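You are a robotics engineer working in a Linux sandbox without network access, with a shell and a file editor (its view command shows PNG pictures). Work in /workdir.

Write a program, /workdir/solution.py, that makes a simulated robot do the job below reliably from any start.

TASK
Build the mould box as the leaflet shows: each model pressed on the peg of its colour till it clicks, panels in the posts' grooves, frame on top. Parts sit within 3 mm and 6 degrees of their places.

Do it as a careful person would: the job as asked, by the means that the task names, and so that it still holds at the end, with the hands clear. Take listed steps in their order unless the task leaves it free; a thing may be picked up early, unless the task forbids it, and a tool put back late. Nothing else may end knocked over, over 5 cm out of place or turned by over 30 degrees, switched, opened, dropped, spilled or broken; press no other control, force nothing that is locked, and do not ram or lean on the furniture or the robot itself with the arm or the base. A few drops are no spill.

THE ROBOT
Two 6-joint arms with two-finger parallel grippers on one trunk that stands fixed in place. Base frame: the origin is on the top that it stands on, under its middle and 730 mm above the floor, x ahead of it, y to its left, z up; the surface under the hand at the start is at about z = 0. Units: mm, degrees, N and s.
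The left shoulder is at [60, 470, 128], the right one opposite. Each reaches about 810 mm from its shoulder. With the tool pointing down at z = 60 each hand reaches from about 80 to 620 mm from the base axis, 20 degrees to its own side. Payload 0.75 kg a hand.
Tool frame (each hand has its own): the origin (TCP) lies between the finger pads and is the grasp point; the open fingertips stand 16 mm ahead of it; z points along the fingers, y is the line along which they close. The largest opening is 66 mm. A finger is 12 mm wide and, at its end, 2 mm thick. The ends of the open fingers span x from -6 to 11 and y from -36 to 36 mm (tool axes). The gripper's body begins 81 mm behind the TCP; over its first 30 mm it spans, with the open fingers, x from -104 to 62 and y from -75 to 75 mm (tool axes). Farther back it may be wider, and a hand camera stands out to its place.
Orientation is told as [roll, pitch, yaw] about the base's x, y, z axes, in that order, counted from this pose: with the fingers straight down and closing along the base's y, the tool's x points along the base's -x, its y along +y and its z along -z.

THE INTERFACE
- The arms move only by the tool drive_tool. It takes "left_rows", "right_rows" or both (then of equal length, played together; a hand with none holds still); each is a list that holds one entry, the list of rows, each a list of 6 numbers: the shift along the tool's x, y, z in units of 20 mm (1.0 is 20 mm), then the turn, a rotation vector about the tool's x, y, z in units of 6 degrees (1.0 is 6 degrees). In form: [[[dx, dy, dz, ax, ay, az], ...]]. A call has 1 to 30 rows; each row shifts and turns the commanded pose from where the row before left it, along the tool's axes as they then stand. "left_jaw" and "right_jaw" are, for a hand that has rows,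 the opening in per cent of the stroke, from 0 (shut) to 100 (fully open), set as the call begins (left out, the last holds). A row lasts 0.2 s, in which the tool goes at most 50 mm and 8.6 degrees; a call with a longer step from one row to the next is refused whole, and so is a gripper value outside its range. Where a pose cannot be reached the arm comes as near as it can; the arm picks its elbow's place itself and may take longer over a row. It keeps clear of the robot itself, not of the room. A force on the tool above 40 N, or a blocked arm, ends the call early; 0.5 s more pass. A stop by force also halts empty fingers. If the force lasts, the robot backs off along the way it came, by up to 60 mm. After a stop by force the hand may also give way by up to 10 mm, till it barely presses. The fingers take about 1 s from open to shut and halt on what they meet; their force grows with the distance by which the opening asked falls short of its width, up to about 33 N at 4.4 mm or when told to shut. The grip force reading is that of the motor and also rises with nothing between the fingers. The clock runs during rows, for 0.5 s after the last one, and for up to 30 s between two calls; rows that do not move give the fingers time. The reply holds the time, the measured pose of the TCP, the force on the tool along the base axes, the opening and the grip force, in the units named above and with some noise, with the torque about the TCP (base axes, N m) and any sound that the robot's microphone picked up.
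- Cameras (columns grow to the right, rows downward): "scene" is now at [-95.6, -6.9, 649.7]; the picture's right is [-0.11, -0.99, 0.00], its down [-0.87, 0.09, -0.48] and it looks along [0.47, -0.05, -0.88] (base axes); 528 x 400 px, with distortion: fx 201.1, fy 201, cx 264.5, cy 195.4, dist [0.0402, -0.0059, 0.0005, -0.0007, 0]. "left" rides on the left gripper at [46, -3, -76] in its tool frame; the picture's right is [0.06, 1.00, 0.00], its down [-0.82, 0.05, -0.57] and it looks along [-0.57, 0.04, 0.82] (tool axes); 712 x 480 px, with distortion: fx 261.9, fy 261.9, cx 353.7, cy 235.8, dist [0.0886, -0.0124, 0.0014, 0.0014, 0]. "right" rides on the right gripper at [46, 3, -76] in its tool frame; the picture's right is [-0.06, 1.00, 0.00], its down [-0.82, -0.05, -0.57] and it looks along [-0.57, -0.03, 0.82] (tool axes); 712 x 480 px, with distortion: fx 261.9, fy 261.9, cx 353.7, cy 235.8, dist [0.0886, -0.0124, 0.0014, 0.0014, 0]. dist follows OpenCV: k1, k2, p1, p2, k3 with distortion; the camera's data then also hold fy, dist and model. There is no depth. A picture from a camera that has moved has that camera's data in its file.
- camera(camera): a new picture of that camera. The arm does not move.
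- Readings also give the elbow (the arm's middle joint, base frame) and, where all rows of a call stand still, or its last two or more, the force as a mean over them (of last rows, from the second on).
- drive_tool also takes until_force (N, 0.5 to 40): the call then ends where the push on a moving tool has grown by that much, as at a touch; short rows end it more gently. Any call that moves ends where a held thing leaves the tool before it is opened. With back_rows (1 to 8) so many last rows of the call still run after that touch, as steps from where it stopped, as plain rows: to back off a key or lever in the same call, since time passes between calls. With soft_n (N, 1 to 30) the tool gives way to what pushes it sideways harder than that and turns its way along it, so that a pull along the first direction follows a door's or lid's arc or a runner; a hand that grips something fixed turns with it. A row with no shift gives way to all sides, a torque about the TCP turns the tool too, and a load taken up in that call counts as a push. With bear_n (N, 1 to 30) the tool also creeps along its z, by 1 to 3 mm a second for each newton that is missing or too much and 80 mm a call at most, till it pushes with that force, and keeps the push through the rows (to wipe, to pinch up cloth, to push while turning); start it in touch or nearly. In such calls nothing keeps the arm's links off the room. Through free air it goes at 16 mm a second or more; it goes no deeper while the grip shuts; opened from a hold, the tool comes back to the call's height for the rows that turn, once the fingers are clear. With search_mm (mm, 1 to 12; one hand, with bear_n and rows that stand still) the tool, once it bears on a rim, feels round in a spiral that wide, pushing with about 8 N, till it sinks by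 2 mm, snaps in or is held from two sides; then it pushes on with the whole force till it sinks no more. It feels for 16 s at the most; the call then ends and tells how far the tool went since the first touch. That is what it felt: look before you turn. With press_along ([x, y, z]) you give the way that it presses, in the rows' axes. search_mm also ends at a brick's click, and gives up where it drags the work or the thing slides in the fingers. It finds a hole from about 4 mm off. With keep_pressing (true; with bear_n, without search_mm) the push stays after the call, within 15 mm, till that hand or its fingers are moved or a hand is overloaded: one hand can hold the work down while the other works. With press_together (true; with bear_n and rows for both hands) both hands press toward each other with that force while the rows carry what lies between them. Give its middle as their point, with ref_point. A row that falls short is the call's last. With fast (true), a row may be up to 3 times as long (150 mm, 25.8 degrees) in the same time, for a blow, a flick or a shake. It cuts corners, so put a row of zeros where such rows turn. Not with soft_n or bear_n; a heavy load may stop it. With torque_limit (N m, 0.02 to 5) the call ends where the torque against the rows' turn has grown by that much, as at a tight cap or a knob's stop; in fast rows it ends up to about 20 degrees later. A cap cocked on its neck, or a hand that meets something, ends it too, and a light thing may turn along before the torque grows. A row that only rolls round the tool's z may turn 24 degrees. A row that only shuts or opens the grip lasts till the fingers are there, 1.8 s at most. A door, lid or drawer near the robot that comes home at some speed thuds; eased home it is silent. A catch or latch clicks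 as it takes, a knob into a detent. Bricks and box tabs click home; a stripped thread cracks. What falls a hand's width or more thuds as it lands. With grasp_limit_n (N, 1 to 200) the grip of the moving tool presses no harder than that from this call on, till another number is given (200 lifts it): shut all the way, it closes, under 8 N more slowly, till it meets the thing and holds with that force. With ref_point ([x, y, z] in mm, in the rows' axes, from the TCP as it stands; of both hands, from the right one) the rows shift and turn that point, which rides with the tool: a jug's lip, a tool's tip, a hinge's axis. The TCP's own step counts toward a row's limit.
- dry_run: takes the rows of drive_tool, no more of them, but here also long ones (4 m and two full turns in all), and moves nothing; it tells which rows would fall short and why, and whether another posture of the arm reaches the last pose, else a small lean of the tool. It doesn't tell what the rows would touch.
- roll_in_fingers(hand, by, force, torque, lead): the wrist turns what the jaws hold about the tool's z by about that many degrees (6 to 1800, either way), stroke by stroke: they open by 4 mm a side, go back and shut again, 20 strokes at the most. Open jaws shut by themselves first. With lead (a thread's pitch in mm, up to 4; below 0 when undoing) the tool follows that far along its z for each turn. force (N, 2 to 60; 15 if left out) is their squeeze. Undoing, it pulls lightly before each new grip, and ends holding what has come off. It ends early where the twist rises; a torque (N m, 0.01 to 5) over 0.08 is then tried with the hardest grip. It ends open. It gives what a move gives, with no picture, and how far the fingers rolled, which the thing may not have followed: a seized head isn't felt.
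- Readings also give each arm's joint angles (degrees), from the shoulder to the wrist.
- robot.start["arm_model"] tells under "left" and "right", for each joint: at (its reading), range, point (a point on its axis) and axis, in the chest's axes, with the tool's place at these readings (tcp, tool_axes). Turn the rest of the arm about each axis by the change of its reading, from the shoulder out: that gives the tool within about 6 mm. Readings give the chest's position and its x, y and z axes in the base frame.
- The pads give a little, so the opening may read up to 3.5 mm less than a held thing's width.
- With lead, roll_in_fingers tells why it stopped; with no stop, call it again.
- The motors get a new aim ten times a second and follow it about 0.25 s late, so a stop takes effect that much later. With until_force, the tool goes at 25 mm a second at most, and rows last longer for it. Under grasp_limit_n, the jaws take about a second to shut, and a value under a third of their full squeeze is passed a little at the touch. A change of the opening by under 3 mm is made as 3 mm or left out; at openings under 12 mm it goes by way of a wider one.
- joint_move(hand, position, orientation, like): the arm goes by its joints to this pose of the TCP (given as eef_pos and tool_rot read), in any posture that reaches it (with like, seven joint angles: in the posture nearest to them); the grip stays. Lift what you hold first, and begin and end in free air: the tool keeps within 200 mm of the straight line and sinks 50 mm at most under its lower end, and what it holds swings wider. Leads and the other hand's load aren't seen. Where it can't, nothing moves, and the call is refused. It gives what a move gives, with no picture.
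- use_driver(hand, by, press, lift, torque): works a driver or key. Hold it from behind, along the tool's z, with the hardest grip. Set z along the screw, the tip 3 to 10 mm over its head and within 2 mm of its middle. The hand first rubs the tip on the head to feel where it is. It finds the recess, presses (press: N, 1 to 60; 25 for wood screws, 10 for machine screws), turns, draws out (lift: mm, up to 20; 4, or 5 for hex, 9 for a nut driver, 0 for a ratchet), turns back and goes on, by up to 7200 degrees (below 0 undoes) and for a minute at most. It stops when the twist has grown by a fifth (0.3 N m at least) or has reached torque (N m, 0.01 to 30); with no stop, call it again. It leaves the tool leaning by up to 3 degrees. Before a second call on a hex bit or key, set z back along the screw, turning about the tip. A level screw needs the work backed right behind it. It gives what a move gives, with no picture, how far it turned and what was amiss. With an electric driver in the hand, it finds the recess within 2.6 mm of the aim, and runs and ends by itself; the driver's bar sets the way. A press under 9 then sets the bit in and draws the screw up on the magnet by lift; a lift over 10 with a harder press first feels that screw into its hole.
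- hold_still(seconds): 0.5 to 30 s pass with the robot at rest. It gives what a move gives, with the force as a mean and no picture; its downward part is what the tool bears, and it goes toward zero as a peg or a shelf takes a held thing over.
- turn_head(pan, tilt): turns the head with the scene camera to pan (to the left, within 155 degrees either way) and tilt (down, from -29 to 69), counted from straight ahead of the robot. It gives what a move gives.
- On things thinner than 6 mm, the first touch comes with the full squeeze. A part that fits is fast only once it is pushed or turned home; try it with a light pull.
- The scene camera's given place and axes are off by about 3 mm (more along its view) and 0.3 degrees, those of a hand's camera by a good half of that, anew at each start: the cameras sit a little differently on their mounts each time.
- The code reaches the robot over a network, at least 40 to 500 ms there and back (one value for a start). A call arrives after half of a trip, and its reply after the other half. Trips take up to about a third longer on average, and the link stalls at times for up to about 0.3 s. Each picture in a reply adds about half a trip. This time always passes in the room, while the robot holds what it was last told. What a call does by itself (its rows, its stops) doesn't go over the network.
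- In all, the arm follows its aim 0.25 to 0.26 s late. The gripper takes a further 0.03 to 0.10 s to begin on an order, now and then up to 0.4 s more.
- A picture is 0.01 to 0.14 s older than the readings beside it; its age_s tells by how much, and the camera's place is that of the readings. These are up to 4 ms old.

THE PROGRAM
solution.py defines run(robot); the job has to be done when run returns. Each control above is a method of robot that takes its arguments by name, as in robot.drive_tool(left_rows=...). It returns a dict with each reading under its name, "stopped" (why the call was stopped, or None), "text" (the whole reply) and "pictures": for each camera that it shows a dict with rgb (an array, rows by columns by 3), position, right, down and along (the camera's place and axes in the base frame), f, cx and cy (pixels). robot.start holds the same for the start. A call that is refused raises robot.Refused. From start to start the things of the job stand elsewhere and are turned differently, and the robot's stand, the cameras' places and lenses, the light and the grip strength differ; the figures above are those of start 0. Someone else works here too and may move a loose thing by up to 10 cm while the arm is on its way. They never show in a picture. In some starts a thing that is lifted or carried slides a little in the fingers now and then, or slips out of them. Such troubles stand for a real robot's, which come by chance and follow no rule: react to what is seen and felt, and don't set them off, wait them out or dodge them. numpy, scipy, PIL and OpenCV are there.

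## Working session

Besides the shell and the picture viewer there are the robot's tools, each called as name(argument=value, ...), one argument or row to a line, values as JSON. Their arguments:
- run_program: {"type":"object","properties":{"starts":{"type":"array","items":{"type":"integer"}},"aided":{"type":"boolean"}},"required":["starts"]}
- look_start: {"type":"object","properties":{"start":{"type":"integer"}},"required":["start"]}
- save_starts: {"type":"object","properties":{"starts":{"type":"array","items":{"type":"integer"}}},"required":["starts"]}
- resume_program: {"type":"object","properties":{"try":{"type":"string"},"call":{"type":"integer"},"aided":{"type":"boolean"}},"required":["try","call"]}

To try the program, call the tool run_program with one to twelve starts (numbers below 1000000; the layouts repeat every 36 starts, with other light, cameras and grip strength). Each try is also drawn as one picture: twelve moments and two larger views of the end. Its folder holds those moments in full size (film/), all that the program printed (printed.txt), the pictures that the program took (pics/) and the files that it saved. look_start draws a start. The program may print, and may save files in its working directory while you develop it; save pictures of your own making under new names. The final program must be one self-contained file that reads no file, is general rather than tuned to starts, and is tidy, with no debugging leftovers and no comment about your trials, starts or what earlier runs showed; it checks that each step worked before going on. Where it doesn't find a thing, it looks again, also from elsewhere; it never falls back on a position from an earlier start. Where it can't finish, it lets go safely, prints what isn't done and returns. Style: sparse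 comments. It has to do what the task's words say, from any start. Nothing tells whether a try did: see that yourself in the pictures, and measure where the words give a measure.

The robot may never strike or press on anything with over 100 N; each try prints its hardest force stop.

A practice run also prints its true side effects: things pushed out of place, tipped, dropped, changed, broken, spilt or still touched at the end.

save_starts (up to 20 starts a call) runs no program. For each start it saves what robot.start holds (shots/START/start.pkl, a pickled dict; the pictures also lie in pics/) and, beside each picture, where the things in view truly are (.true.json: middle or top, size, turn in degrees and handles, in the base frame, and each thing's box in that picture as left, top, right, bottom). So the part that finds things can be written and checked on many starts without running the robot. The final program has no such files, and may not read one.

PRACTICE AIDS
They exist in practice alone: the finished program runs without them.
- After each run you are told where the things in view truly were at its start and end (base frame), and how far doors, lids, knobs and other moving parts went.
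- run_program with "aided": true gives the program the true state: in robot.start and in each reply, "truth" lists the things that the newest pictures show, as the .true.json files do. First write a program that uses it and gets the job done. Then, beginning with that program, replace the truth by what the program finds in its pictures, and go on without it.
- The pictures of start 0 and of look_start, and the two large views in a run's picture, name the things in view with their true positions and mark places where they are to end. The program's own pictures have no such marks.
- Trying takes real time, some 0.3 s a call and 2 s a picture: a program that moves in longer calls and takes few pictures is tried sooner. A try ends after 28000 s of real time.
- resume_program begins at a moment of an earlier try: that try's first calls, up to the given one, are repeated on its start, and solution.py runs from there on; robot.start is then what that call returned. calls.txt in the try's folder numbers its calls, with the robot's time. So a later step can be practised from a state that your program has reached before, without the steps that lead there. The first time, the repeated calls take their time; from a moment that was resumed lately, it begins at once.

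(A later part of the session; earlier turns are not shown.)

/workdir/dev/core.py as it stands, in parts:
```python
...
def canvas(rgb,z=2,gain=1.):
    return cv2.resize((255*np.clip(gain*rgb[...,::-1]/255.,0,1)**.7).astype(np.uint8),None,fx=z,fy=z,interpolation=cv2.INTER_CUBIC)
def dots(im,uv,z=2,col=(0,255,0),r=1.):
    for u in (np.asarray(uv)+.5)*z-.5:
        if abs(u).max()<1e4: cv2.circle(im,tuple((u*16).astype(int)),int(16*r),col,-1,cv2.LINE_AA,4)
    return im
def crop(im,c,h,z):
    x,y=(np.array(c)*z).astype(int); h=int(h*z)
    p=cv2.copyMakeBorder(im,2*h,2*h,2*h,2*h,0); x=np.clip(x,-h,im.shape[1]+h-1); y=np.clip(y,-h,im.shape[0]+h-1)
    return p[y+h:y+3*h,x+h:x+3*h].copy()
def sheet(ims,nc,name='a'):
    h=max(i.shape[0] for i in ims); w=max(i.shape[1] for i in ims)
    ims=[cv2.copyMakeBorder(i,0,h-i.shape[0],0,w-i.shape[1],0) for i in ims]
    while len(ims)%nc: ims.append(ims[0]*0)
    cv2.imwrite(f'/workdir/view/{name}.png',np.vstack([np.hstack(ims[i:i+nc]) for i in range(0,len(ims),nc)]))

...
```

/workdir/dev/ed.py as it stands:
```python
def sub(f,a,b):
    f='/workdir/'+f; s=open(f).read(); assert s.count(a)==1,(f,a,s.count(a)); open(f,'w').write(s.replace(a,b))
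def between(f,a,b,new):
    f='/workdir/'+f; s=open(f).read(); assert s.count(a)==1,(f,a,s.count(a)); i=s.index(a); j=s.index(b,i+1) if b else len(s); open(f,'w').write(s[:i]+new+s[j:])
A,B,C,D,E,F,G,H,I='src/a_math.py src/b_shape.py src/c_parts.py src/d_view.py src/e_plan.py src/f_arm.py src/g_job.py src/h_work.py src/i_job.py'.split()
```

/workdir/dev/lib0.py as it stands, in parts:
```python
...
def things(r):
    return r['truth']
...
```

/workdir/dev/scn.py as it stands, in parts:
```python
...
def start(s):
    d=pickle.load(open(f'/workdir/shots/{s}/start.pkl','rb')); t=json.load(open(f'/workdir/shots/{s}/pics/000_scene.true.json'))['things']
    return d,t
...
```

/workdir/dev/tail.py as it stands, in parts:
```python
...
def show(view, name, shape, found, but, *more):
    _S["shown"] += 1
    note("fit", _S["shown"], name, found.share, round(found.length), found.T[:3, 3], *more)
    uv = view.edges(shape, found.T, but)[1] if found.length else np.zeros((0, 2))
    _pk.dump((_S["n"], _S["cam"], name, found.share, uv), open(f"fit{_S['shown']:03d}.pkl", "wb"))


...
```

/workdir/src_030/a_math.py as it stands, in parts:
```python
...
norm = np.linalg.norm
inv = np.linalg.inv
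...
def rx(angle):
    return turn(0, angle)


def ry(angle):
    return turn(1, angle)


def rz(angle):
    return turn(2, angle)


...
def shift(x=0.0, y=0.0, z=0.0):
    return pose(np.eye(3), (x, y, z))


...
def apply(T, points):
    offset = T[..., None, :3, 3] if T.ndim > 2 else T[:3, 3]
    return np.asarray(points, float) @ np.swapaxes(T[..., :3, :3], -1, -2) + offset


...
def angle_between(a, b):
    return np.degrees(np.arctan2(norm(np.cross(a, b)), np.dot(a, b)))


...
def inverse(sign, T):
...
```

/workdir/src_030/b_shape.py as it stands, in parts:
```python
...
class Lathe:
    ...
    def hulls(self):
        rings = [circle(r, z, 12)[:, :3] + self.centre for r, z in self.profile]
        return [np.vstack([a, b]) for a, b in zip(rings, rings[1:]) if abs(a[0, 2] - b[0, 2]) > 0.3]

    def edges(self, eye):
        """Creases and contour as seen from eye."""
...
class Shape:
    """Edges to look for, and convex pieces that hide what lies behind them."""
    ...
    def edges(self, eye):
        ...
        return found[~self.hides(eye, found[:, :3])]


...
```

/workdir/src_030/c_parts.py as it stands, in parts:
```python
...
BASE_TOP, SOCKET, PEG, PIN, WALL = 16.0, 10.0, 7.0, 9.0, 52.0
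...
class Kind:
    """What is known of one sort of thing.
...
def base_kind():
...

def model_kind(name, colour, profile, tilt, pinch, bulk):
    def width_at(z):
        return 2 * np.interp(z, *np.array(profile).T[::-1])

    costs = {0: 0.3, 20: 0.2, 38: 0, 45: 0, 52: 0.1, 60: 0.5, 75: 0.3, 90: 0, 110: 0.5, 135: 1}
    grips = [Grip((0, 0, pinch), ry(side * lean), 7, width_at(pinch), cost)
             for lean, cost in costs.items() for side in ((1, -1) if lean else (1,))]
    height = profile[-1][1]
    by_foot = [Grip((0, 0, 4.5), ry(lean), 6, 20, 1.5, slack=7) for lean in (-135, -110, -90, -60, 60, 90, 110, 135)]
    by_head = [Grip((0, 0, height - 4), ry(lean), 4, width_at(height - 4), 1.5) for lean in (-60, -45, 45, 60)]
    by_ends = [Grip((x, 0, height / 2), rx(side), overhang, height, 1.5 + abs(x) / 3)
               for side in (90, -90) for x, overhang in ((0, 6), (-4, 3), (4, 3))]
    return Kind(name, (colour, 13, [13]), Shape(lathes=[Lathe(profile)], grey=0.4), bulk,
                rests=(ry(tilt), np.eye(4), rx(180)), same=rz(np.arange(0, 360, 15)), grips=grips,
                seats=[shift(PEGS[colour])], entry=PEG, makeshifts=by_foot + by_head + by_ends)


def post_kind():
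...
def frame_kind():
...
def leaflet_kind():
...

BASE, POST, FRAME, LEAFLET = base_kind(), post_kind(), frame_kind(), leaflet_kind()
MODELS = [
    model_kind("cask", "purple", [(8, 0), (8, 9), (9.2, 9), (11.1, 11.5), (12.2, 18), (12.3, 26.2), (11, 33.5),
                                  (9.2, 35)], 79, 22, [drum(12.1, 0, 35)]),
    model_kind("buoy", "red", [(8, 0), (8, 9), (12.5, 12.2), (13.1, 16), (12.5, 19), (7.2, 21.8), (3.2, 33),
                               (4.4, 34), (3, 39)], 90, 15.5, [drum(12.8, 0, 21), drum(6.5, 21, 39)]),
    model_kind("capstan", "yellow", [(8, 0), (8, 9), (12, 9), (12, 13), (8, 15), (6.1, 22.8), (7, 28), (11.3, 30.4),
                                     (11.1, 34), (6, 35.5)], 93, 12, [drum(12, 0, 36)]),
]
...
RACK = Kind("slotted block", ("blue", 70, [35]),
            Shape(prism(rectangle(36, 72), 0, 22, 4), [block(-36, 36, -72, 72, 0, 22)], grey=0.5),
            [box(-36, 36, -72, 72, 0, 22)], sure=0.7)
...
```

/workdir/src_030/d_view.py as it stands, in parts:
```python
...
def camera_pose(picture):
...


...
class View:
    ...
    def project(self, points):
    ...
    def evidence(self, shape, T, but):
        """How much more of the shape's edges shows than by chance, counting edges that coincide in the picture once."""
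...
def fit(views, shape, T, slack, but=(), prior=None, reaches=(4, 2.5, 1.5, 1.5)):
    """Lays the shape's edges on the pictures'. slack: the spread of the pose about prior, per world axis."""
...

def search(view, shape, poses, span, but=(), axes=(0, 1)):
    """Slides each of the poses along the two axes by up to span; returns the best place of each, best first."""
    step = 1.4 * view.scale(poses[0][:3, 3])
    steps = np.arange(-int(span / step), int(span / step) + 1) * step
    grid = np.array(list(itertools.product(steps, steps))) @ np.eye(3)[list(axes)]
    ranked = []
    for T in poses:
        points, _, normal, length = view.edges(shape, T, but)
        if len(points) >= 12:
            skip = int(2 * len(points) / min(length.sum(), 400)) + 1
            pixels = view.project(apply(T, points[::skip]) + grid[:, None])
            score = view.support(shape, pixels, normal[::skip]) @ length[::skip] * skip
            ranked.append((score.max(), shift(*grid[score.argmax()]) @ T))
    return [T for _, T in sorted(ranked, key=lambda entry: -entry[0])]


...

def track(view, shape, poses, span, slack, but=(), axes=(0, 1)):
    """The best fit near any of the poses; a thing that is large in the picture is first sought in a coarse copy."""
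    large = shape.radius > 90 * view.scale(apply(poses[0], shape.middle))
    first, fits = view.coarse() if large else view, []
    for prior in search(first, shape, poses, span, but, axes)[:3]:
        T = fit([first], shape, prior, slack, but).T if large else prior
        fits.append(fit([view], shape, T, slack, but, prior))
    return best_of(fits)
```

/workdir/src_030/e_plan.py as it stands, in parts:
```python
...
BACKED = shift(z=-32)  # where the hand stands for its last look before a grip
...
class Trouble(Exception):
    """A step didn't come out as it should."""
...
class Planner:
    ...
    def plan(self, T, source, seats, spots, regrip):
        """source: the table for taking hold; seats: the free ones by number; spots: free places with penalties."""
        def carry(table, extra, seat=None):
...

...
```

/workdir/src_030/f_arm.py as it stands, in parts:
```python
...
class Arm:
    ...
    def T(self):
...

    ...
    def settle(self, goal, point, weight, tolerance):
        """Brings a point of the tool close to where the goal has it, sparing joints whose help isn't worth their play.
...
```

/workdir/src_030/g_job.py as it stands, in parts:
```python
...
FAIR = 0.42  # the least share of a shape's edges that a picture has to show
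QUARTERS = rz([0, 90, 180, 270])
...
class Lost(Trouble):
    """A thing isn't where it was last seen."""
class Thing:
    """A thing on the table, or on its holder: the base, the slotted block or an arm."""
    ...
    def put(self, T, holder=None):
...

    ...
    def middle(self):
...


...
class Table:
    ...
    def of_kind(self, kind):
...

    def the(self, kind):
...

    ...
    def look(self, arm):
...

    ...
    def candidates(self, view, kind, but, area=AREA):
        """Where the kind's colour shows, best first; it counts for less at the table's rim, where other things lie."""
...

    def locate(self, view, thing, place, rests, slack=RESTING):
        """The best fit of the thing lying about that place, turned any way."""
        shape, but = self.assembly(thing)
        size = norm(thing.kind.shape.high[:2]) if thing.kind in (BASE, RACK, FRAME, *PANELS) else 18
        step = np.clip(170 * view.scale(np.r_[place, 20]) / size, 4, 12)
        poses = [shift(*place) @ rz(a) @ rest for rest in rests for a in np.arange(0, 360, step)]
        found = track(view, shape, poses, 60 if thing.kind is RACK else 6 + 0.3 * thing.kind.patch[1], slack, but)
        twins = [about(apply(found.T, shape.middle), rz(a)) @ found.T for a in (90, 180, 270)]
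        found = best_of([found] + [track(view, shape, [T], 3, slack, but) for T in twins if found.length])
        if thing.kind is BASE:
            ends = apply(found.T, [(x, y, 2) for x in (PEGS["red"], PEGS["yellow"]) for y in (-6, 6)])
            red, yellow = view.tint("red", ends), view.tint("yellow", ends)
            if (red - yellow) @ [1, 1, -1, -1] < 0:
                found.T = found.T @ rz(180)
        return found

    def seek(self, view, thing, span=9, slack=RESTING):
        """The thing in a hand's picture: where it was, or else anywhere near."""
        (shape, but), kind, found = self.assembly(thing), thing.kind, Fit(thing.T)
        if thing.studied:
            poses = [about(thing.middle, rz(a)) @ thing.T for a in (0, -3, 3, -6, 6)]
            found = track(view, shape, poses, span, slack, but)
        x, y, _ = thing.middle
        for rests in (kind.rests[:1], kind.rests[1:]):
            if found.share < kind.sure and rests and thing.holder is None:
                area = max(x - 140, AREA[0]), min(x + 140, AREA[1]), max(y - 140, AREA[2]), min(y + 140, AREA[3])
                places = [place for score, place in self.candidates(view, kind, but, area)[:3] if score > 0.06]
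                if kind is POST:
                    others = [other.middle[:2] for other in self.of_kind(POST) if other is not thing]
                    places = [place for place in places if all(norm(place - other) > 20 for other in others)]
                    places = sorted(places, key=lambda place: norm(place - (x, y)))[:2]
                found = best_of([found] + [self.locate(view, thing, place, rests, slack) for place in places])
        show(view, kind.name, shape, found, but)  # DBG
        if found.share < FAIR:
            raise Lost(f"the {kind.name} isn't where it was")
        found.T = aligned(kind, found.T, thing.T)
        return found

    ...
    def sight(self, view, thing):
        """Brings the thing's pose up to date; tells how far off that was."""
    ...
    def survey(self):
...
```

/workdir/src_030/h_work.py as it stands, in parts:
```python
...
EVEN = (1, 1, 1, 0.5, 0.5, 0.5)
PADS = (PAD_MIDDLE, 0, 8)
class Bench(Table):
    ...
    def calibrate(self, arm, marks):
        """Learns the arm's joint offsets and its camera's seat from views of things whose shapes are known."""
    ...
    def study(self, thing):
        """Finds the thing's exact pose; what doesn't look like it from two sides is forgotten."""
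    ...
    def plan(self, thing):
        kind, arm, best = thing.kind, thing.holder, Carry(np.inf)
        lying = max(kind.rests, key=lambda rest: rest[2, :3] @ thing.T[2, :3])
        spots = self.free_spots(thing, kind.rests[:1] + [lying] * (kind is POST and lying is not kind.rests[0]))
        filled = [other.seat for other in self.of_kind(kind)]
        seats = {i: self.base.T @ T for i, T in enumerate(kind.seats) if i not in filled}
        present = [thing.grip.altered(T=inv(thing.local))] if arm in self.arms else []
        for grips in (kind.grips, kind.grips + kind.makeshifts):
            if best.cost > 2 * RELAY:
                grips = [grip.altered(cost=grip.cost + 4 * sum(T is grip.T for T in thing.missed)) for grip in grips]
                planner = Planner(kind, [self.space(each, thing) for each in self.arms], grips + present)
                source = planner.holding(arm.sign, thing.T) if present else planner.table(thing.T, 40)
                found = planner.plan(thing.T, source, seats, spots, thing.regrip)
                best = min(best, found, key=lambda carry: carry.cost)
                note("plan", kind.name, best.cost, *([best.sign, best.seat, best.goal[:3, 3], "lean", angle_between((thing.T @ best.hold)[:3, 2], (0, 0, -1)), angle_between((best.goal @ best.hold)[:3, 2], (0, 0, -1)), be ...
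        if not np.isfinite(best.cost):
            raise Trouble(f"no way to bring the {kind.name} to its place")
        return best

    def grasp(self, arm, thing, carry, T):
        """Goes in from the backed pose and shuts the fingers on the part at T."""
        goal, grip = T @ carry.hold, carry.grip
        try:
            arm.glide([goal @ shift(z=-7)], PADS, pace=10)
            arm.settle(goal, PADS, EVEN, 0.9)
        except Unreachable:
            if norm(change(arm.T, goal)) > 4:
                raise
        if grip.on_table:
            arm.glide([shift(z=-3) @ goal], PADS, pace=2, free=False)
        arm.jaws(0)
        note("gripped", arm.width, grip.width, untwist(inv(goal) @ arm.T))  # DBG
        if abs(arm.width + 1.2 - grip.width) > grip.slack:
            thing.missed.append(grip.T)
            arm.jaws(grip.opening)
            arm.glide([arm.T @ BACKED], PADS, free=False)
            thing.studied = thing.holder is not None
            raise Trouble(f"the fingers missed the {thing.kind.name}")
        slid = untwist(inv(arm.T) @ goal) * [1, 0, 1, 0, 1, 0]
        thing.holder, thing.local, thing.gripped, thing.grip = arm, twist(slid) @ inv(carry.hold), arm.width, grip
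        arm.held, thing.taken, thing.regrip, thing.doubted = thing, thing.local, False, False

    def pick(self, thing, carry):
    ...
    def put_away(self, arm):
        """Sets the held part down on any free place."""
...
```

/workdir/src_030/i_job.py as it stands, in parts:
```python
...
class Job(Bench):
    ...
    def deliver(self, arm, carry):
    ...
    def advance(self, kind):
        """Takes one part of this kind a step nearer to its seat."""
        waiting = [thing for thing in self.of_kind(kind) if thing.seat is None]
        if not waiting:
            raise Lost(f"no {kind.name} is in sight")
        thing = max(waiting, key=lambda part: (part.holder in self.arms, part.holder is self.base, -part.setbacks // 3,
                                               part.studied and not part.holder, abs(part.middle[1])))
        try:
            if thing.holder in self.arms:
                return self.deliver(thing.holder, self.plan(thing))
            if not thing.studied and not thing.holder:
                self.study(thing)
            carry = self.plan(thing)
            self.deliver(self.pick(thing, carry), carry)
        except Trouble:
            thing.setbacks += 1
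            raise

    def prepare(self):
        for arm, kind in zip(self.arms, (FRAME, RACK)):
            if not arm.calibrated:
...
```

View /workdir/view/b.png

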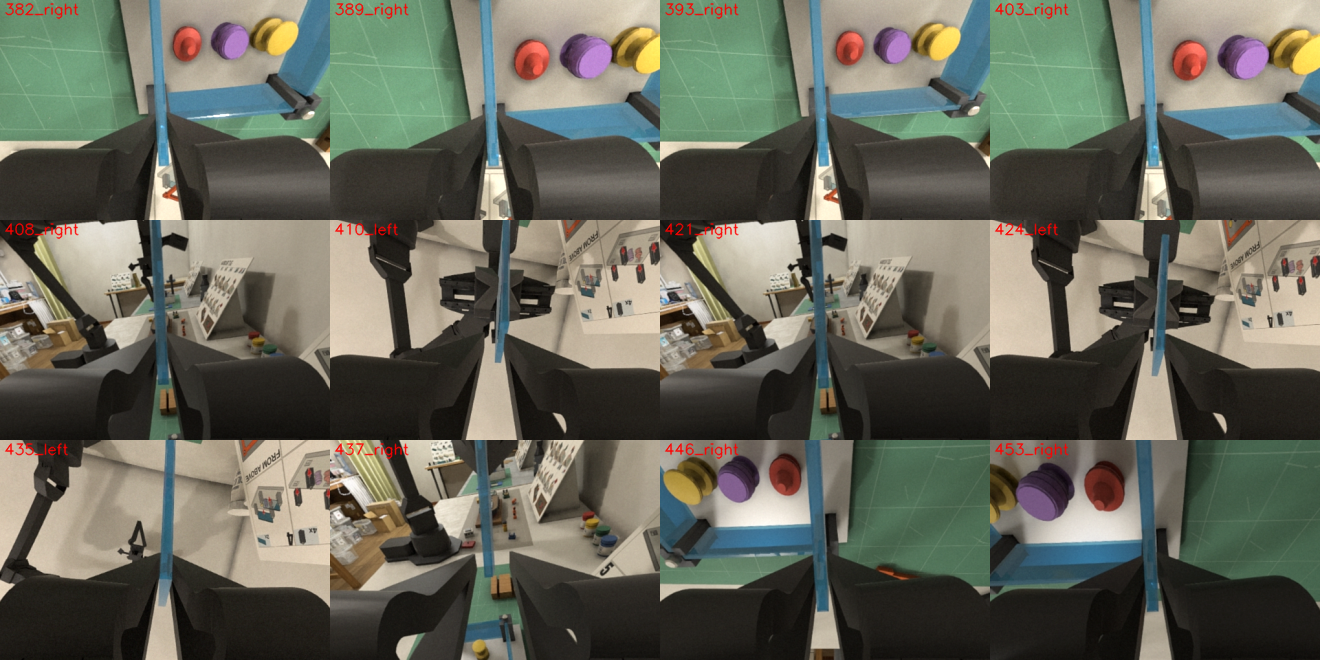

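View /workdir/view/a.png

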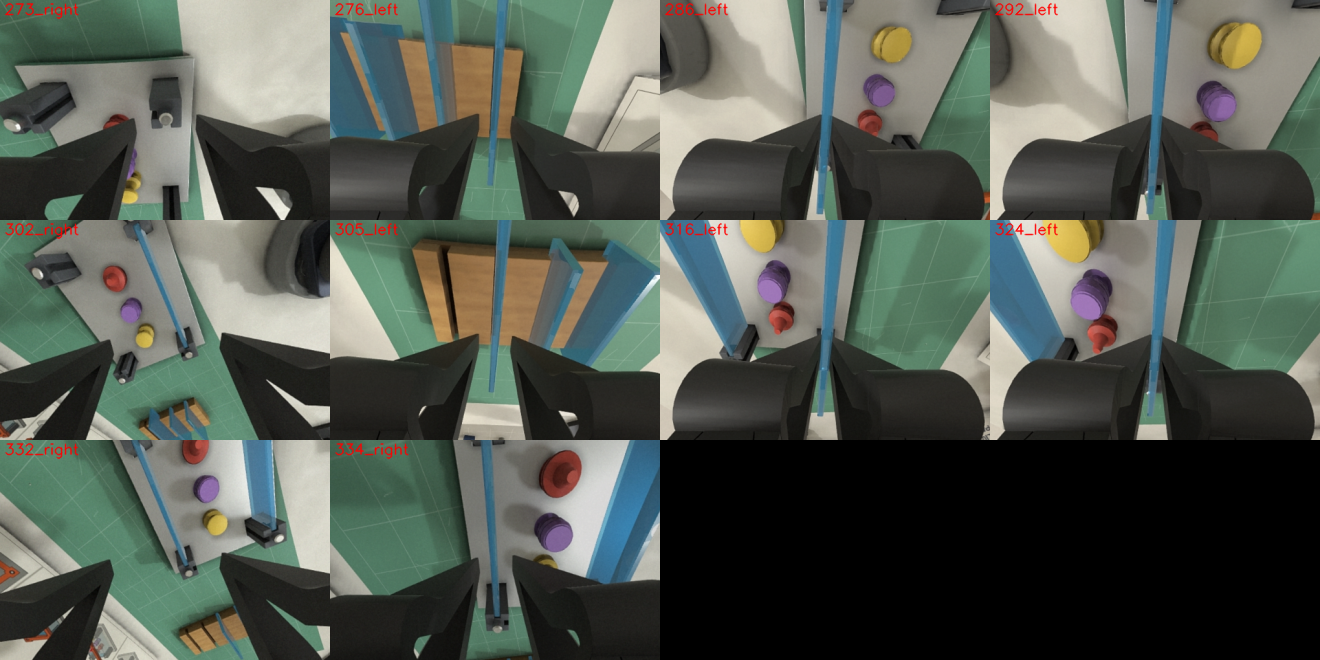

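save_starts(
  starts=[108,111],
)

```text
shots/108: start.pkl, pics/000_scene.true.json, pics/000_right.true.json, pics/000_left.true.json
shots/111: start.pkl, pics/000_scene.true.json, pics/000_right.true.json, pics/000_left.true.json
```

```bash
cd /workdir/dev; cat > off.py <<'EOF'
# offline views of a log-free run: calibrates both arms from its pictures
from core import *
import types
class Off:
    def __init__(s,run,n):
        s.dir=f'/workdir/runs/{run}_start{n}/pics/'; start=pickle.load(open(f'/workdir/shots/{n}/start.pkl','rb'))
        class Refused(Exception): pass
        def jm(**k): raise Refused
        s.job=j=Job(types.SimpleNamespace(start=start,Refused=Refused,joint_move=jm))
        s.told={a.side:inv(a.told)@camera_pose(start['pictures'][a.side]) for a in j.arms}
        s.files={int(os.path.basename(f).split('_')[0]):f for f in glob.glob(s.dir+'*.png')}
        j.picture=lambda cam:s.pic
        cache=f'/tmp/off{run}_{n}.pkl'
        s.load(min(k for k,f in s.files.items() if k and 'scene' in f)); j.survey()
        if os.path.exists(cache):
            for a,(o,m) in zip(j.arms,pickle.load(open(cache,'rb'))): a.offsets,a.mount=o,m
            return
        for a,kind in zip(j.arms,(FRAME,RACK)):
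            ks=iter(sorted(k for k,f in s.files.items() if k and a.side in f))
            j.travel=lambda *x,**k:s.load(next(ks)); j.use=lambda sign:None
            j.calibrate(a,[j.base,j.the(kind)][::a.sign]); print(a.side,a.offsets)
        pickle.dump([(a.offsets,a.mount) for a in j.arms],open(cache,'wb'))
    def load(s,k):
        f=s.files[k]; s.pic=json.load(open(f[:-3]+'json')); s.pic['rgb']=cv2.imread(f)[...,::-1]
        for a in s.job.arms:
            if a.side in f: a.reading=inverse(a.sign,camera_pose(s.pic)@inv(s.told[a.side])); return a
    def view(s,k,width=66):
        a=s.load(k); a.width=width; return s.job.look(a)
def overlay(o,view,thing,T,txt,z=2,h=70):
    uv=view.edges(thing.kind.shape,T,[thing])[1]; im=dots(canvas(o.pic['rgb'],z,215/np.percentile(o.pic['rgb'],98)),uv,z,r=.8)
    im=crop(im,view.project(apply(T,thing.kind.shape.middle)),h,z); cv2.putText(im,txt,(4,16),0,.5,(0,0,255),1,cv2.LINE_AA); return im
EOF
cat > t111.py <<'EOF'
from off import *
o=Off('030',111); j=o.job; b=j.of_kind(MODELS[1])[0]; ims=[]
for k in (150,153):
    for tilt in (90,76,68,60):
        v=o.view(k); f=j.locate(v,b,np.array([384,-150.]),[Kind('x',None,b.kind.shape,[],[ry(tilt)]).rests[0]])
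        print(k,tilt,round(f.share,2),round(f.length),apply(f.T,b.kind.shape.middle)); ims.append(overlay(o,v,b,f.T,f'{k} {tilt} {f.share:.2f}',3,45))
sheet(ims,4)
EOF
timeout 300 python3 t111.py
```

```text
right [-0.45  0.18 -0.09  0.21  1.03  3.61]
left [-0.28 -0.05  0.05  1.33 -0.38 -5.06]
150 90 0.47 385 [ 381.68 -149.56   13.33]
150 76 0.56 351 [ 381.5  -149.66   14.16]
150 68 0.82 369 [ 381.63 -149.69   14.98]
150 60 0.59 382 [ 381.59 -149.78   16.7 ]
153 90 0.39 362 [ 381.   -149.9    13.28]
153 76 0.51 390 [ 380.89 -150.12   14.12]
153 68 0.78 382 [ 381.78 -150.06   14.82]
153 60 0.52 374 [ 382.52 -150.27   16.7 ]
```

```bash
cd /workdir/dev; cat > t108.py <<'EOF'
from off import *
import time
o=Off('030',108); j=o.job; ims=[]
j.things=[t for t in j.things if t.kind not in MODELS+[POST]]
p=Thing(POST,shift(104,114)); j.things.append(p)
def go(k,w=66):
    v=o.view(k,w); t0=time.time()
    try: off=j.sight(v,p); txt=f'{p.share:.2f}'
    except Lost: off=0; txt='lost'
    print(k,txt,p.middle,p.T[:3,2],off,p.votes-p.votes.max(),round(time.time()-t0,1),flush=True); ims.append(overlay(o,v,p,p.T,f'{k} {txt}',1.3,110))
go(255); go(259,37); p.studied=False
go(270); p.studied=False; go(273)
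p.put(shift(*p.middle[:2])); p.studied=False; go(278); p.studied=False; go(280); go(284,37)
for k,w,xy in((299,37,(200,-10)),(304,37,(200,-10)),(335,37,(196,-194))):
    v=o.view(k,w); c=j.candidates(v,POST,[p])[:3]; print(c); p.put(shift(*min((q for _,q in c),key=lambda q:norm(q-xy)))); p.studied=False; go(k,w)
sheet(ims,5)
EOF
timeout 400 python3 t108.py
```

```text
right [ 1.13  0.43 -0.23 -2.17 -2.49 -2.25]
left [-1.95 -0.48  0.04  2.16  2.56  0.51]
255 0.81 [102.49 110.24  35.18] [-0.  0.  1.] [ -1.46  -3.77  -0.32   0.04  -0.07 -67.71] [  0.   -53.04 -91.49 -37.75] 1.9
259 0.79 [110.01 113.83  36.24] [0.   0.01 1.  ] [ 7.41  3.4   1.06 -0.3   0.18 -0.49] [   0.   -185.25 -256.17  -69.34] 0.5
270 lost [110.01 113.83  36.24] [0.   0.01 1.  ] 0 [   0.   -185.25 -256.17  -69.34] 8.6
273 lost [110.01 113.83  36.24] [0.   0.01 1.  ] 0 [   0.   -185.25 -256.17  -69.34] 5.8
278 0.49 [ 72.09 110.98  11.3 ] [-0.97 -0.25  0.  ] [  -3.54    5.99   11.26  119.51   14.99 -119.6 ] [  0.   -52.27 -83.17 -33.36] 4.7
280 0.54 [ 68.52 109.14  10.24] [-0.97 -0.26 -0.  ] [-3.63 -1.6  -0.94  0.17 -0.15  0.41] [   0.   -104.84 -135.78  -38.65] 6.6
284 0.68 [ 72.46 109.88  10.25] [-0.97 -0.25  0.  ] [ 3.99  0.54 -0.23 -0.06  0.38 -0.34] [   0.   -184.   -224.7   -41.48] 0.6
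[(np.float64(0.35400405526161194), array([172.,  43.])), (np.float64(0.3018590211868286), array([ 241., -158.])), (np.float64(0.29550835490226746), array([ 250., -194.]))]
299 0.82 [171.28  50.4   10.67] [0.01 1.   0.  ] [ -1.06 -28.1   10.49 -89.72   0.32  -0.54] [   0.    -11.62 -103.6   -86.28] 15.8
[(np.float64(0.23079019784927368), array([181.,  19.])), (np.float64(0.0828532725572586), array([262.,  31.])), (np.float64(0.07903779298067093), array([304.,  58.]))]
304 0.46 [256.89  26.57  35.46] [-0. -0.  1.] [ 75.9    7.62  -0.04   0.08   0.03 -63.28] [  0.   -19.3  -17.19  -3.01] 19.0
[(np.float64(0.5084959864616394), array([ 220., -209.])), (np.float64(0.09983687847852707), array([ 277., -266.])), (np.float64(0.08082517981529236), array([ 232., -107.]))]
335 0.59 [ 212.47 -202.46   11.08] [ 0.71 -0.7  -0.  ] [-32.87  31.4   11.1   34.76  85.07 -34.76] [  0.   -74.9  -74.85  -0.14] 14.9
```

View /workdir/view/a.png

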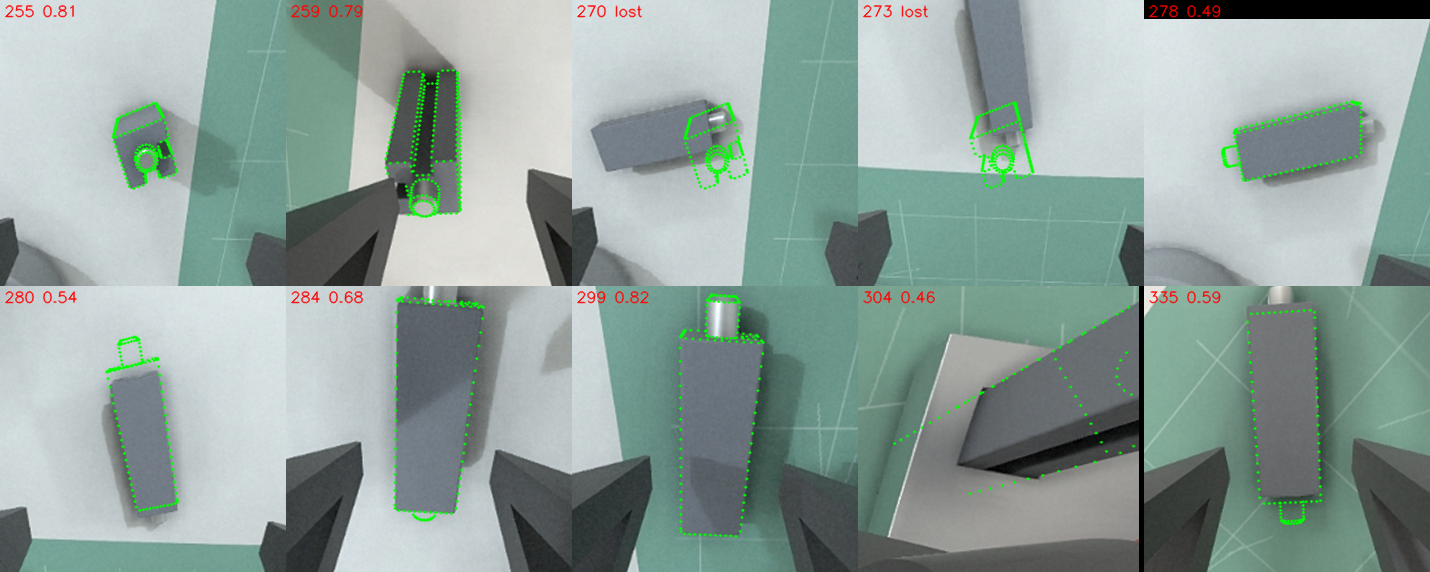

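```bash
cd /workdir/dev; python3 - <<'EOF'
from ed import *
sub(C,'''def model_kind(name, colour, profile, tilt, pinch, bulk):''','''def model_kind(name, colour, profile, tilts, pinch, bulk):''')
sub(C,'''                rests=(ry(tilt), np.eye(4), rx(180)), same=rz(np.arange(0, 360, 15)), grips=grips,''','''                rests=ry([*tilts, 0, 180]), same=rz(np.arange(0, 360, 15)), grips=grips,''')
sub(C,'''(9.2, 35)], 79, 22,''','''(9.2, 35)], (79, 90, 101), 22,''')
sub(C,'''(3, 39)], 90, 15.5,''','''(3, 39)], (90, 68, 114), 15.5,''')
sub(C,'''(6, 35.5)], 93, 12,''','''(6, 35.5)], (93,), 12,''')
sub(C,'''BASE, POST, FRAME, LEAFLET = base_kind(), post_kind(), frame_kind(), leaflet_kind()
''','''BASE, POST, FRAME, LEAFLET = base_kind(), post_kind(), frame_kind(), leaflet_kind()
POST_PIN = Shape(hulls=POST.shape.hulls[:4], lathes=POST.shape.lathes)
END_FOR_END = shift(z=WALL + SOCKET) @ rz(90) @ rx(180)
''')
sub(G,'''        found = track(view, shape, poses, 60 if thing.kind is RACK else 6 + 0.3 * thing.kind.patch[1], slack, but)
''','''        toppled = thing.kind is POST and rests[0][2, 2] < 0.5
        span = 60 if thing.kind is RACK else 32 if toppled else 6 + 0.3 * thing.kind.patch[1]
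        found = track(view, shape, poses, span, slack, but)
''')
sub(G,'''        show(view, kind.name, shape, found, but)  # DBG
        if found.share < FAIR:
            raise Lost(f"the {kind.name} isn't where it was")
''','''        if kind in MODELS and 0.3 < found.share < kind.sure:
            propped = fit([view], shape, found.T, (4, 4, 4, 12, 12, 12), but, reaches=(6, 4, 4, 2.5, 2.5, 1.5))
            found = propped if propped.share > kind.sure + 0.1 else found
        if kind is POST and found.T[2, 2] < 0.5 and found.length:
            ends = [track(view, shape, T @ QUARTERS, 10, slack, but) for T in (found.T, found.T @ END_FOR_END)]
            found = max(ends, key=lambda end: view.evidence(POST_PIN, end.T, but))
        show(view, kind.name, shape, found, but)  # DBG
        if found.share < FAIR:
            raise Lost(f"the {kind.name} isn't where it was")
''')
sub(H,'''        """Goes in from the backed pose and shuts the fingers on the part at T."""
        goal, grip = T @ carry.hold, carry.grip
        try:
''','''        """Lines up at the backed pose, goes in and shuts the fingers on the part at T."""
        goal, grip = T @ carry.hold, carry.grip
        try:
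            if abs(apply(inv(arm.T) @ goal, PADS)[1]) > 2:
                arm.settle(goal @ BACKED, PADS, EVEN, 2)
''')
EOF
sed -i 's/^j.things=\[t for.*/j.things=[t for t in j.things if t.kind not in MODELS+[POST]]+[Thing(POST,j.base.T@T,j.base) for T in POST.seats]/' t108.py
timeout 500 python3 t108.py
```

```text
255 0.81 [102.49 110.24  35.18] [-0.  0.  1.] [ -1.46  -3.77  -0.32   0.04  -0.07 -67.71] [  0.   -53.04 -91.49 -37.75] 2.4
259 0.79 [110.01 113.83  36.24] [0.   0.01 1.  ] [ 7.41  3.4   1.06 -0.3   0.18 -0.49] [   0.   -185.25 -256.17  -69.34] 0.6
270 0.72 [ 80.58 111.73   9.27] [ 0.97  0.25 -0.  ] [-63.74 -10.81   8.61 -27.99  85.52  -6.03] [   0.    -47.97 -106.51  -60.87] 38.4
273 0.74 [ 78.52 112.01   9.58] [ 0.97  0.25 -0.  ] [-2.09  0.42  0.25  0.2  -0.06 -0.24] [   0.    -46.69 -157.25 -111.35] 39.5
278 0.53 [ 80.79 113.15  11.22] [ 0.97  0.24 -0.  ] [-32.17  -7.51  11.25 -75.66  58.6  -59.03] [  0.   -29.19 -81.28 -49.27] 26.8
280 0.71 [ 81.47 112.47  10.06] [0.97 0.25 0.  ] [ 0.72 -0.83 -1.24  0.41 -0.04  0.25] [   0.    -25.59 -137.69 -105.9 ] 43.1
284 0.72 [ 81.12 112.12  10.1 ] [ 0.97  0.25 -0.01] [-0.34 -0.4   0.35 -0.08  0.49  0.09] [   0.    -31.65 -228.86 -188.42] 1.5
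[(np.float64(0.354116290807724), array([172.,  43.])), (np.float64(0.015604246407747269), array([283.,  55.]))]
299 lost [172.   43.   35.5] [0. 0. 1.] 0 [   0.    -31.65 -228.86 -188.42] 99.7
[(np.float64(0.23108452558517456), array([181.,  19.])), (np.float64(0.0576118603348732), array([58., 22.])), (np.float64(0.03146350756287575), array([190., -53.]))]
304 0.83 [178.16  51.45  11.47] [ 0.03  1.   -0.  ] [ -3.79  -3.04  11.64 -90.27   1.12  -1.28] [   0.    -12.06 -138.21 -121.42] 89.7
[(np.float64(0.5088050365447998), array([ 220., -209.])), (np.float64(0.05540178716182709), array([ 283., -233.])), (np.float64(0.04320075735449791), array([ 310., -299.]))]
335 0.78 [ 204.36 -194.54   11.21] [-0.72  0.7   0.  ] [  9.79 -10.31  11.14 -84.67 -35.68  35.83] [   0.     -2.13 -102.79 -102.33] 65.7
```

View /workdir/view/a.png

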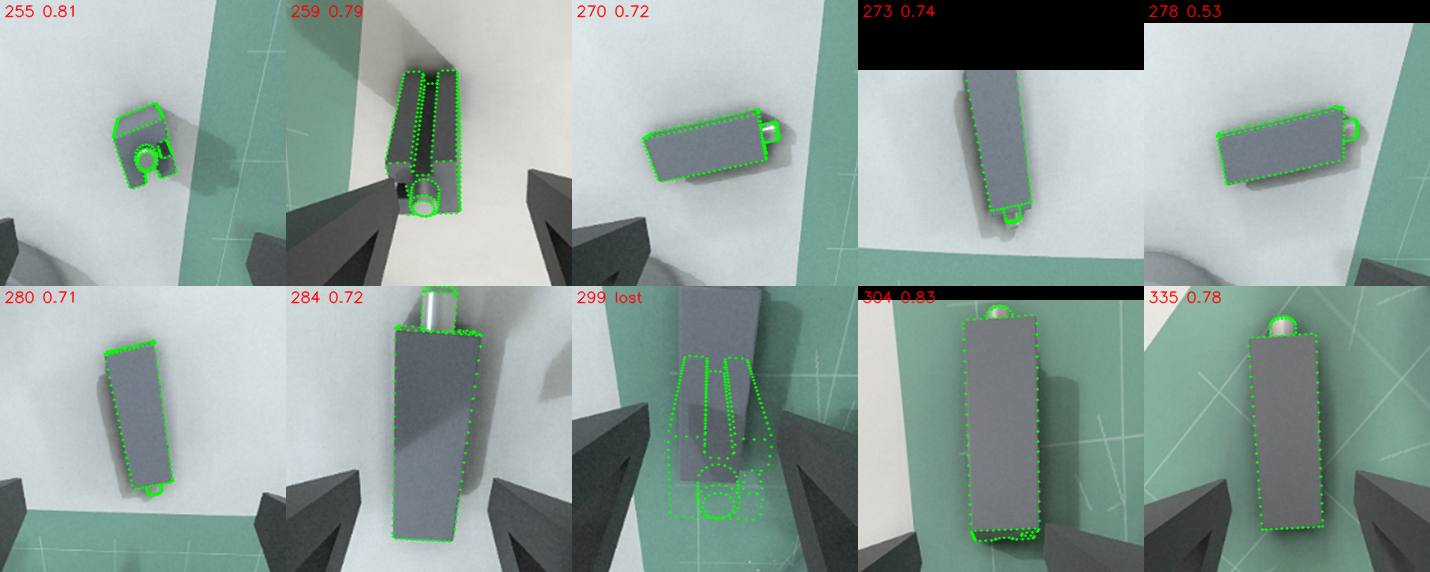

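```bash
cd /workdir/dev; python3 - <<'EOF'
from ed import *
sub(D,'''def track(view, shape, poses, span, slack, but=(), axes=(0, 1)):''','''def track(view, shape, poses, span, slack, but=(), large=False):''')
sub(D,'''    large = shape.radius > 90''','''    large = large or shape.radius > 90''')
sub(D,'''span, but, axes)[:3]''','''span, but)[:3]''')
sub(D,'''def search(view, shape, poses, span, but=(), axes=(0, 1)):
    """Slides each of the poses along the two axes by up to span;''','''def search(view, shape, poses, span, but=()):
    """Slides each of the poses along x and y by up to span;''')
sub(D,'''    grid = np.array(list(itertools.product(steps, steps))) @ np.eye(3)[list(axes)]
''','''    grid = np.array(list(itertools.product(steps, steps, [0])))
''')
sub(G,'''        poses = [shift(*place) @ rz(a) @ rest for rest in rests for a in np.arange(0, 360, step)]
        toppled = thing.kind is POST and rests[0][2, 2] < 0.5
        span = 60 if thing.kind is RACK else 32 if toppled else 6 + 0.3 * thing.kind.patch[1]
        found = track(view, shape, poses, span, slack, but)
''','''        toppled = thing.kind is POST and rests[0][2, 2] < 0.5
        span = 60 if thing.kind is RACK else 40 if toppled else 6 + 0.3 * thing.kind.patch[1]
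        poses = [shift(*place) @ rz(a) @ rest for rest in (rests[:1] if toppled else rests)
                 for a in np.arange(0, 360, step)]
        found = track(view, shape, poses, span, slack, but, large=toppled)
''')
EOF
grep -n "axes" ../src/d_view.py ../src/g_job.py ../src/h_work.py ../src/i_job.py; timeout 500 python3 t108.py
cat > t111b.py <<'EOF'
from off import *
import time
o=Off('030',111); j=o.job; b=j.of_kind(MODELS[1])[0]; ims=[]
for rests in (b.kind.rests,[b.kind.rests[0],b.kind.rests[3]]):
  b.kind.rests=rests
  for k,xy in((140,None),(150,(384,-150)),(153,(384,-150))):
    v=o.view(k,41 if k==140 else 66); xy=j.candidates(v,b.kind,[b])[0][1] if xy is None else xy
    b.put(shift(*xy)@b.kind.rests[0]); b.studied=False; t0=time.time()
    try: j.sight(v,b); print(k,round(b.share,2),b.middle,round(angle_between(b.T[:3,2],[0,0,1])),round(time.time()-t0,1))
    except Lost: print(k,'lost')
EOF
timeout 300 python3 t111b.py
```

```text
255 0.81 [102.49 110.24  35.18] [-0.  0.  1.] [ -1.46  -3.77  -0.32   0.04  -0.07 -67.71] [  0.   -53.04 -91.49 -37.75] 2.1
259 0.79 [110.01 113.83  36.24] [0.   0.01 1.  ] [ 7.41  3.4   1.06 -0.3   0.18 -0.49] [   0.   -185.25 -256.17  -69.34] 0.6
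270 0.69 [ 80.64 111.85  10.  ] [ 0.97  0.25 -0.  ] [-63.68 -10.69   9.28 -28.01  85.41  -6.11] [   0.    -46.99 -109.01  -63.17] 3.8
273 0.69 [ 74.53 111.04   9.27] [0.97 0.24 0.  ] [-6.17 -0.58 -0.8   0.27 -0.04 -0.38] [   0.    -46.69 -157.   -110.93] 2.5
278 0.65 [ 80.9  112.79  10.8 ] [ 0.97  0.25 -0.  ] [-28.    -7.15  10.83 -75.87  58.25 -58.79] [  0.   -28.79 -81.35 -48.97] 3.1
280 0.72 [ 81.46 112.47  10.04] [0.97 0.25 0.  ] [ 0.54 -0.22 -0.85  0.5  -0.03 -0.16] [   0.    -24.97 -137.   -105.14] 2.9
284 0.72 [ 81.12 112.12  10.11] [ 0.97  0.25 -0.01] [-0.33 -0.41  0.37 -0.08  0.48  0.1 ] [   0.    -30.89 -225.52 -184.64] 0.9
[(np.float64(0.354116290807724), array([172.,  43.])), (np.float64(0.015604246407747269), array([283.,  55.]))]
299 lost [172.   43.   35.5] [0. 0. 1.] 0 [   0.    -30.89 -225.52 -184.64] 4.0
[(np.float64(0.23108452558517456), array([181.,  19.])), (np.float64(0.0576118603348732), array([58., 22.])), (np.float64(0.03146350756287575), array([190., -53.]))]
304 lost [181.   19.   35.5] [0. 0. 1.] 0 [   0.    -30.89 -225.52 -184.64] 3.7
[(np.float64(0.5088050365447998), array([ 220., -209.])), (np.float64(0.05540178716182709), array([ 283., -233.])), (np.float64(0.04320075735449791), array([ 310., -299.]))]
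335 0.78 [ 204.37 -194.54   11.25] [-0.72  0.7   0.  ] [  9.79 -10.32  11.15 -84.6  -35.68  35.79] [   0.     -1.11 -102.67 -101.89] 4.1
140 0.74 [ 291.03 -158.62   13.22] 90 3.8
150 0.82 [ 381.64 -149.68   14.96] 68 9.9
153 0.78 [ 381.78 -150.06   14.82] 68 7.5
140 0.74 [ 291.03 -158.62   13.22] 90 3.2
150 0.47 [ 381.66 -149.56   13.31] 90 3.9
153 0.78 [ 381.94 -150.31   16.18] 68 3.7
```

```bash
cd /workdir/dev; python3 - <<'EOF'
from ed import *
sub(H,'''        if not np.isfinite(best.cost):
            raise Trouble(f"no way to bring the {kind.name} to its place")
        return best
''','''        return best if np.isfinite(best.cost) else None
''')
sub(I,'''            if thing.holder in self.arms:
                return self.deliver(thing.holder, self.plan(thing))
            if not thing.studied and not thing.holder:
                self.study(thing)
            carry = self.plan(thing)
            self.deliver(self.pick(thing, carry), carry)
''','''            if not thing.studied and not thing.holder:
                self.study(thing)
            carry = self.plan(thing)
            if thing.holder in self.arms:
                return self.deliver(thing.holder, carry) if carry else self.put_away(thing.holder)
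            if not carry:
                thing.studied = thing.holder is not None
                raise Trouble(f"no way to bring the {kind.name} to its place")
            self.deliver(self.pick(thing, carry), carry)
''')
EOF
cat build.py; for n in 108 111 123; do python3 -c "import json;print(json.load(open('/workdir/runs/030_start$n/pics/000_left.json'))['position'])"; done; sed -n 60,140p mock.py | grep -n "fault\|'d'\|'s'\|'m'" | cut -c1-220
```

```text
import sys,glob
# build.py final | build.py KEY=VALUE ...
text=''.join(open(f).read().rstrip('\n')+'\n\n\n' for f in sorted(glob.glob('/workdir/src/*.py'))).rstrip('\n')+'\n'
if sys.argv[1:]==['final']:
    text=''.join(l for l in text.splitlines(True) if not l.rstrip().endswith('# DBG'))
else:
    o=dict(RESUME='None',SKIP='None',STOP_AT='None',MAX_FAILS='6',WATCHDOG='2400'); o.update(a.split('=') for a in sys.argv[1:])
    text+=open('/workdir/dev/tail.py').read()+''.join(f'{k} = {v if v.isdigit() or v=="None" else repr(v)}\n' for k,v in o.items())
open('/workdir/solution.py','w').write(text); compile(text,'solution.py','exec'); print(len(text.splitlines()),'lines')
[293.3, 97.9, 288.6]
[295.2, 91.4, 289.3]
[305.1, 37.0, 288.8]
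54:                if 's' in s.faults and s.rng.random()<.15: print('MOCK slide',w[0].name); a['held']=(w,shift(s.rng.normal()*2,0,4)@ry(s.rng.normal()*4)@local); s.step(a)
55:                if 'd' in s.faults and s.rng.random()<.1:
61:            if 'm' in s.faults and len(rows)>8 and s.rng.random()<.02:
```

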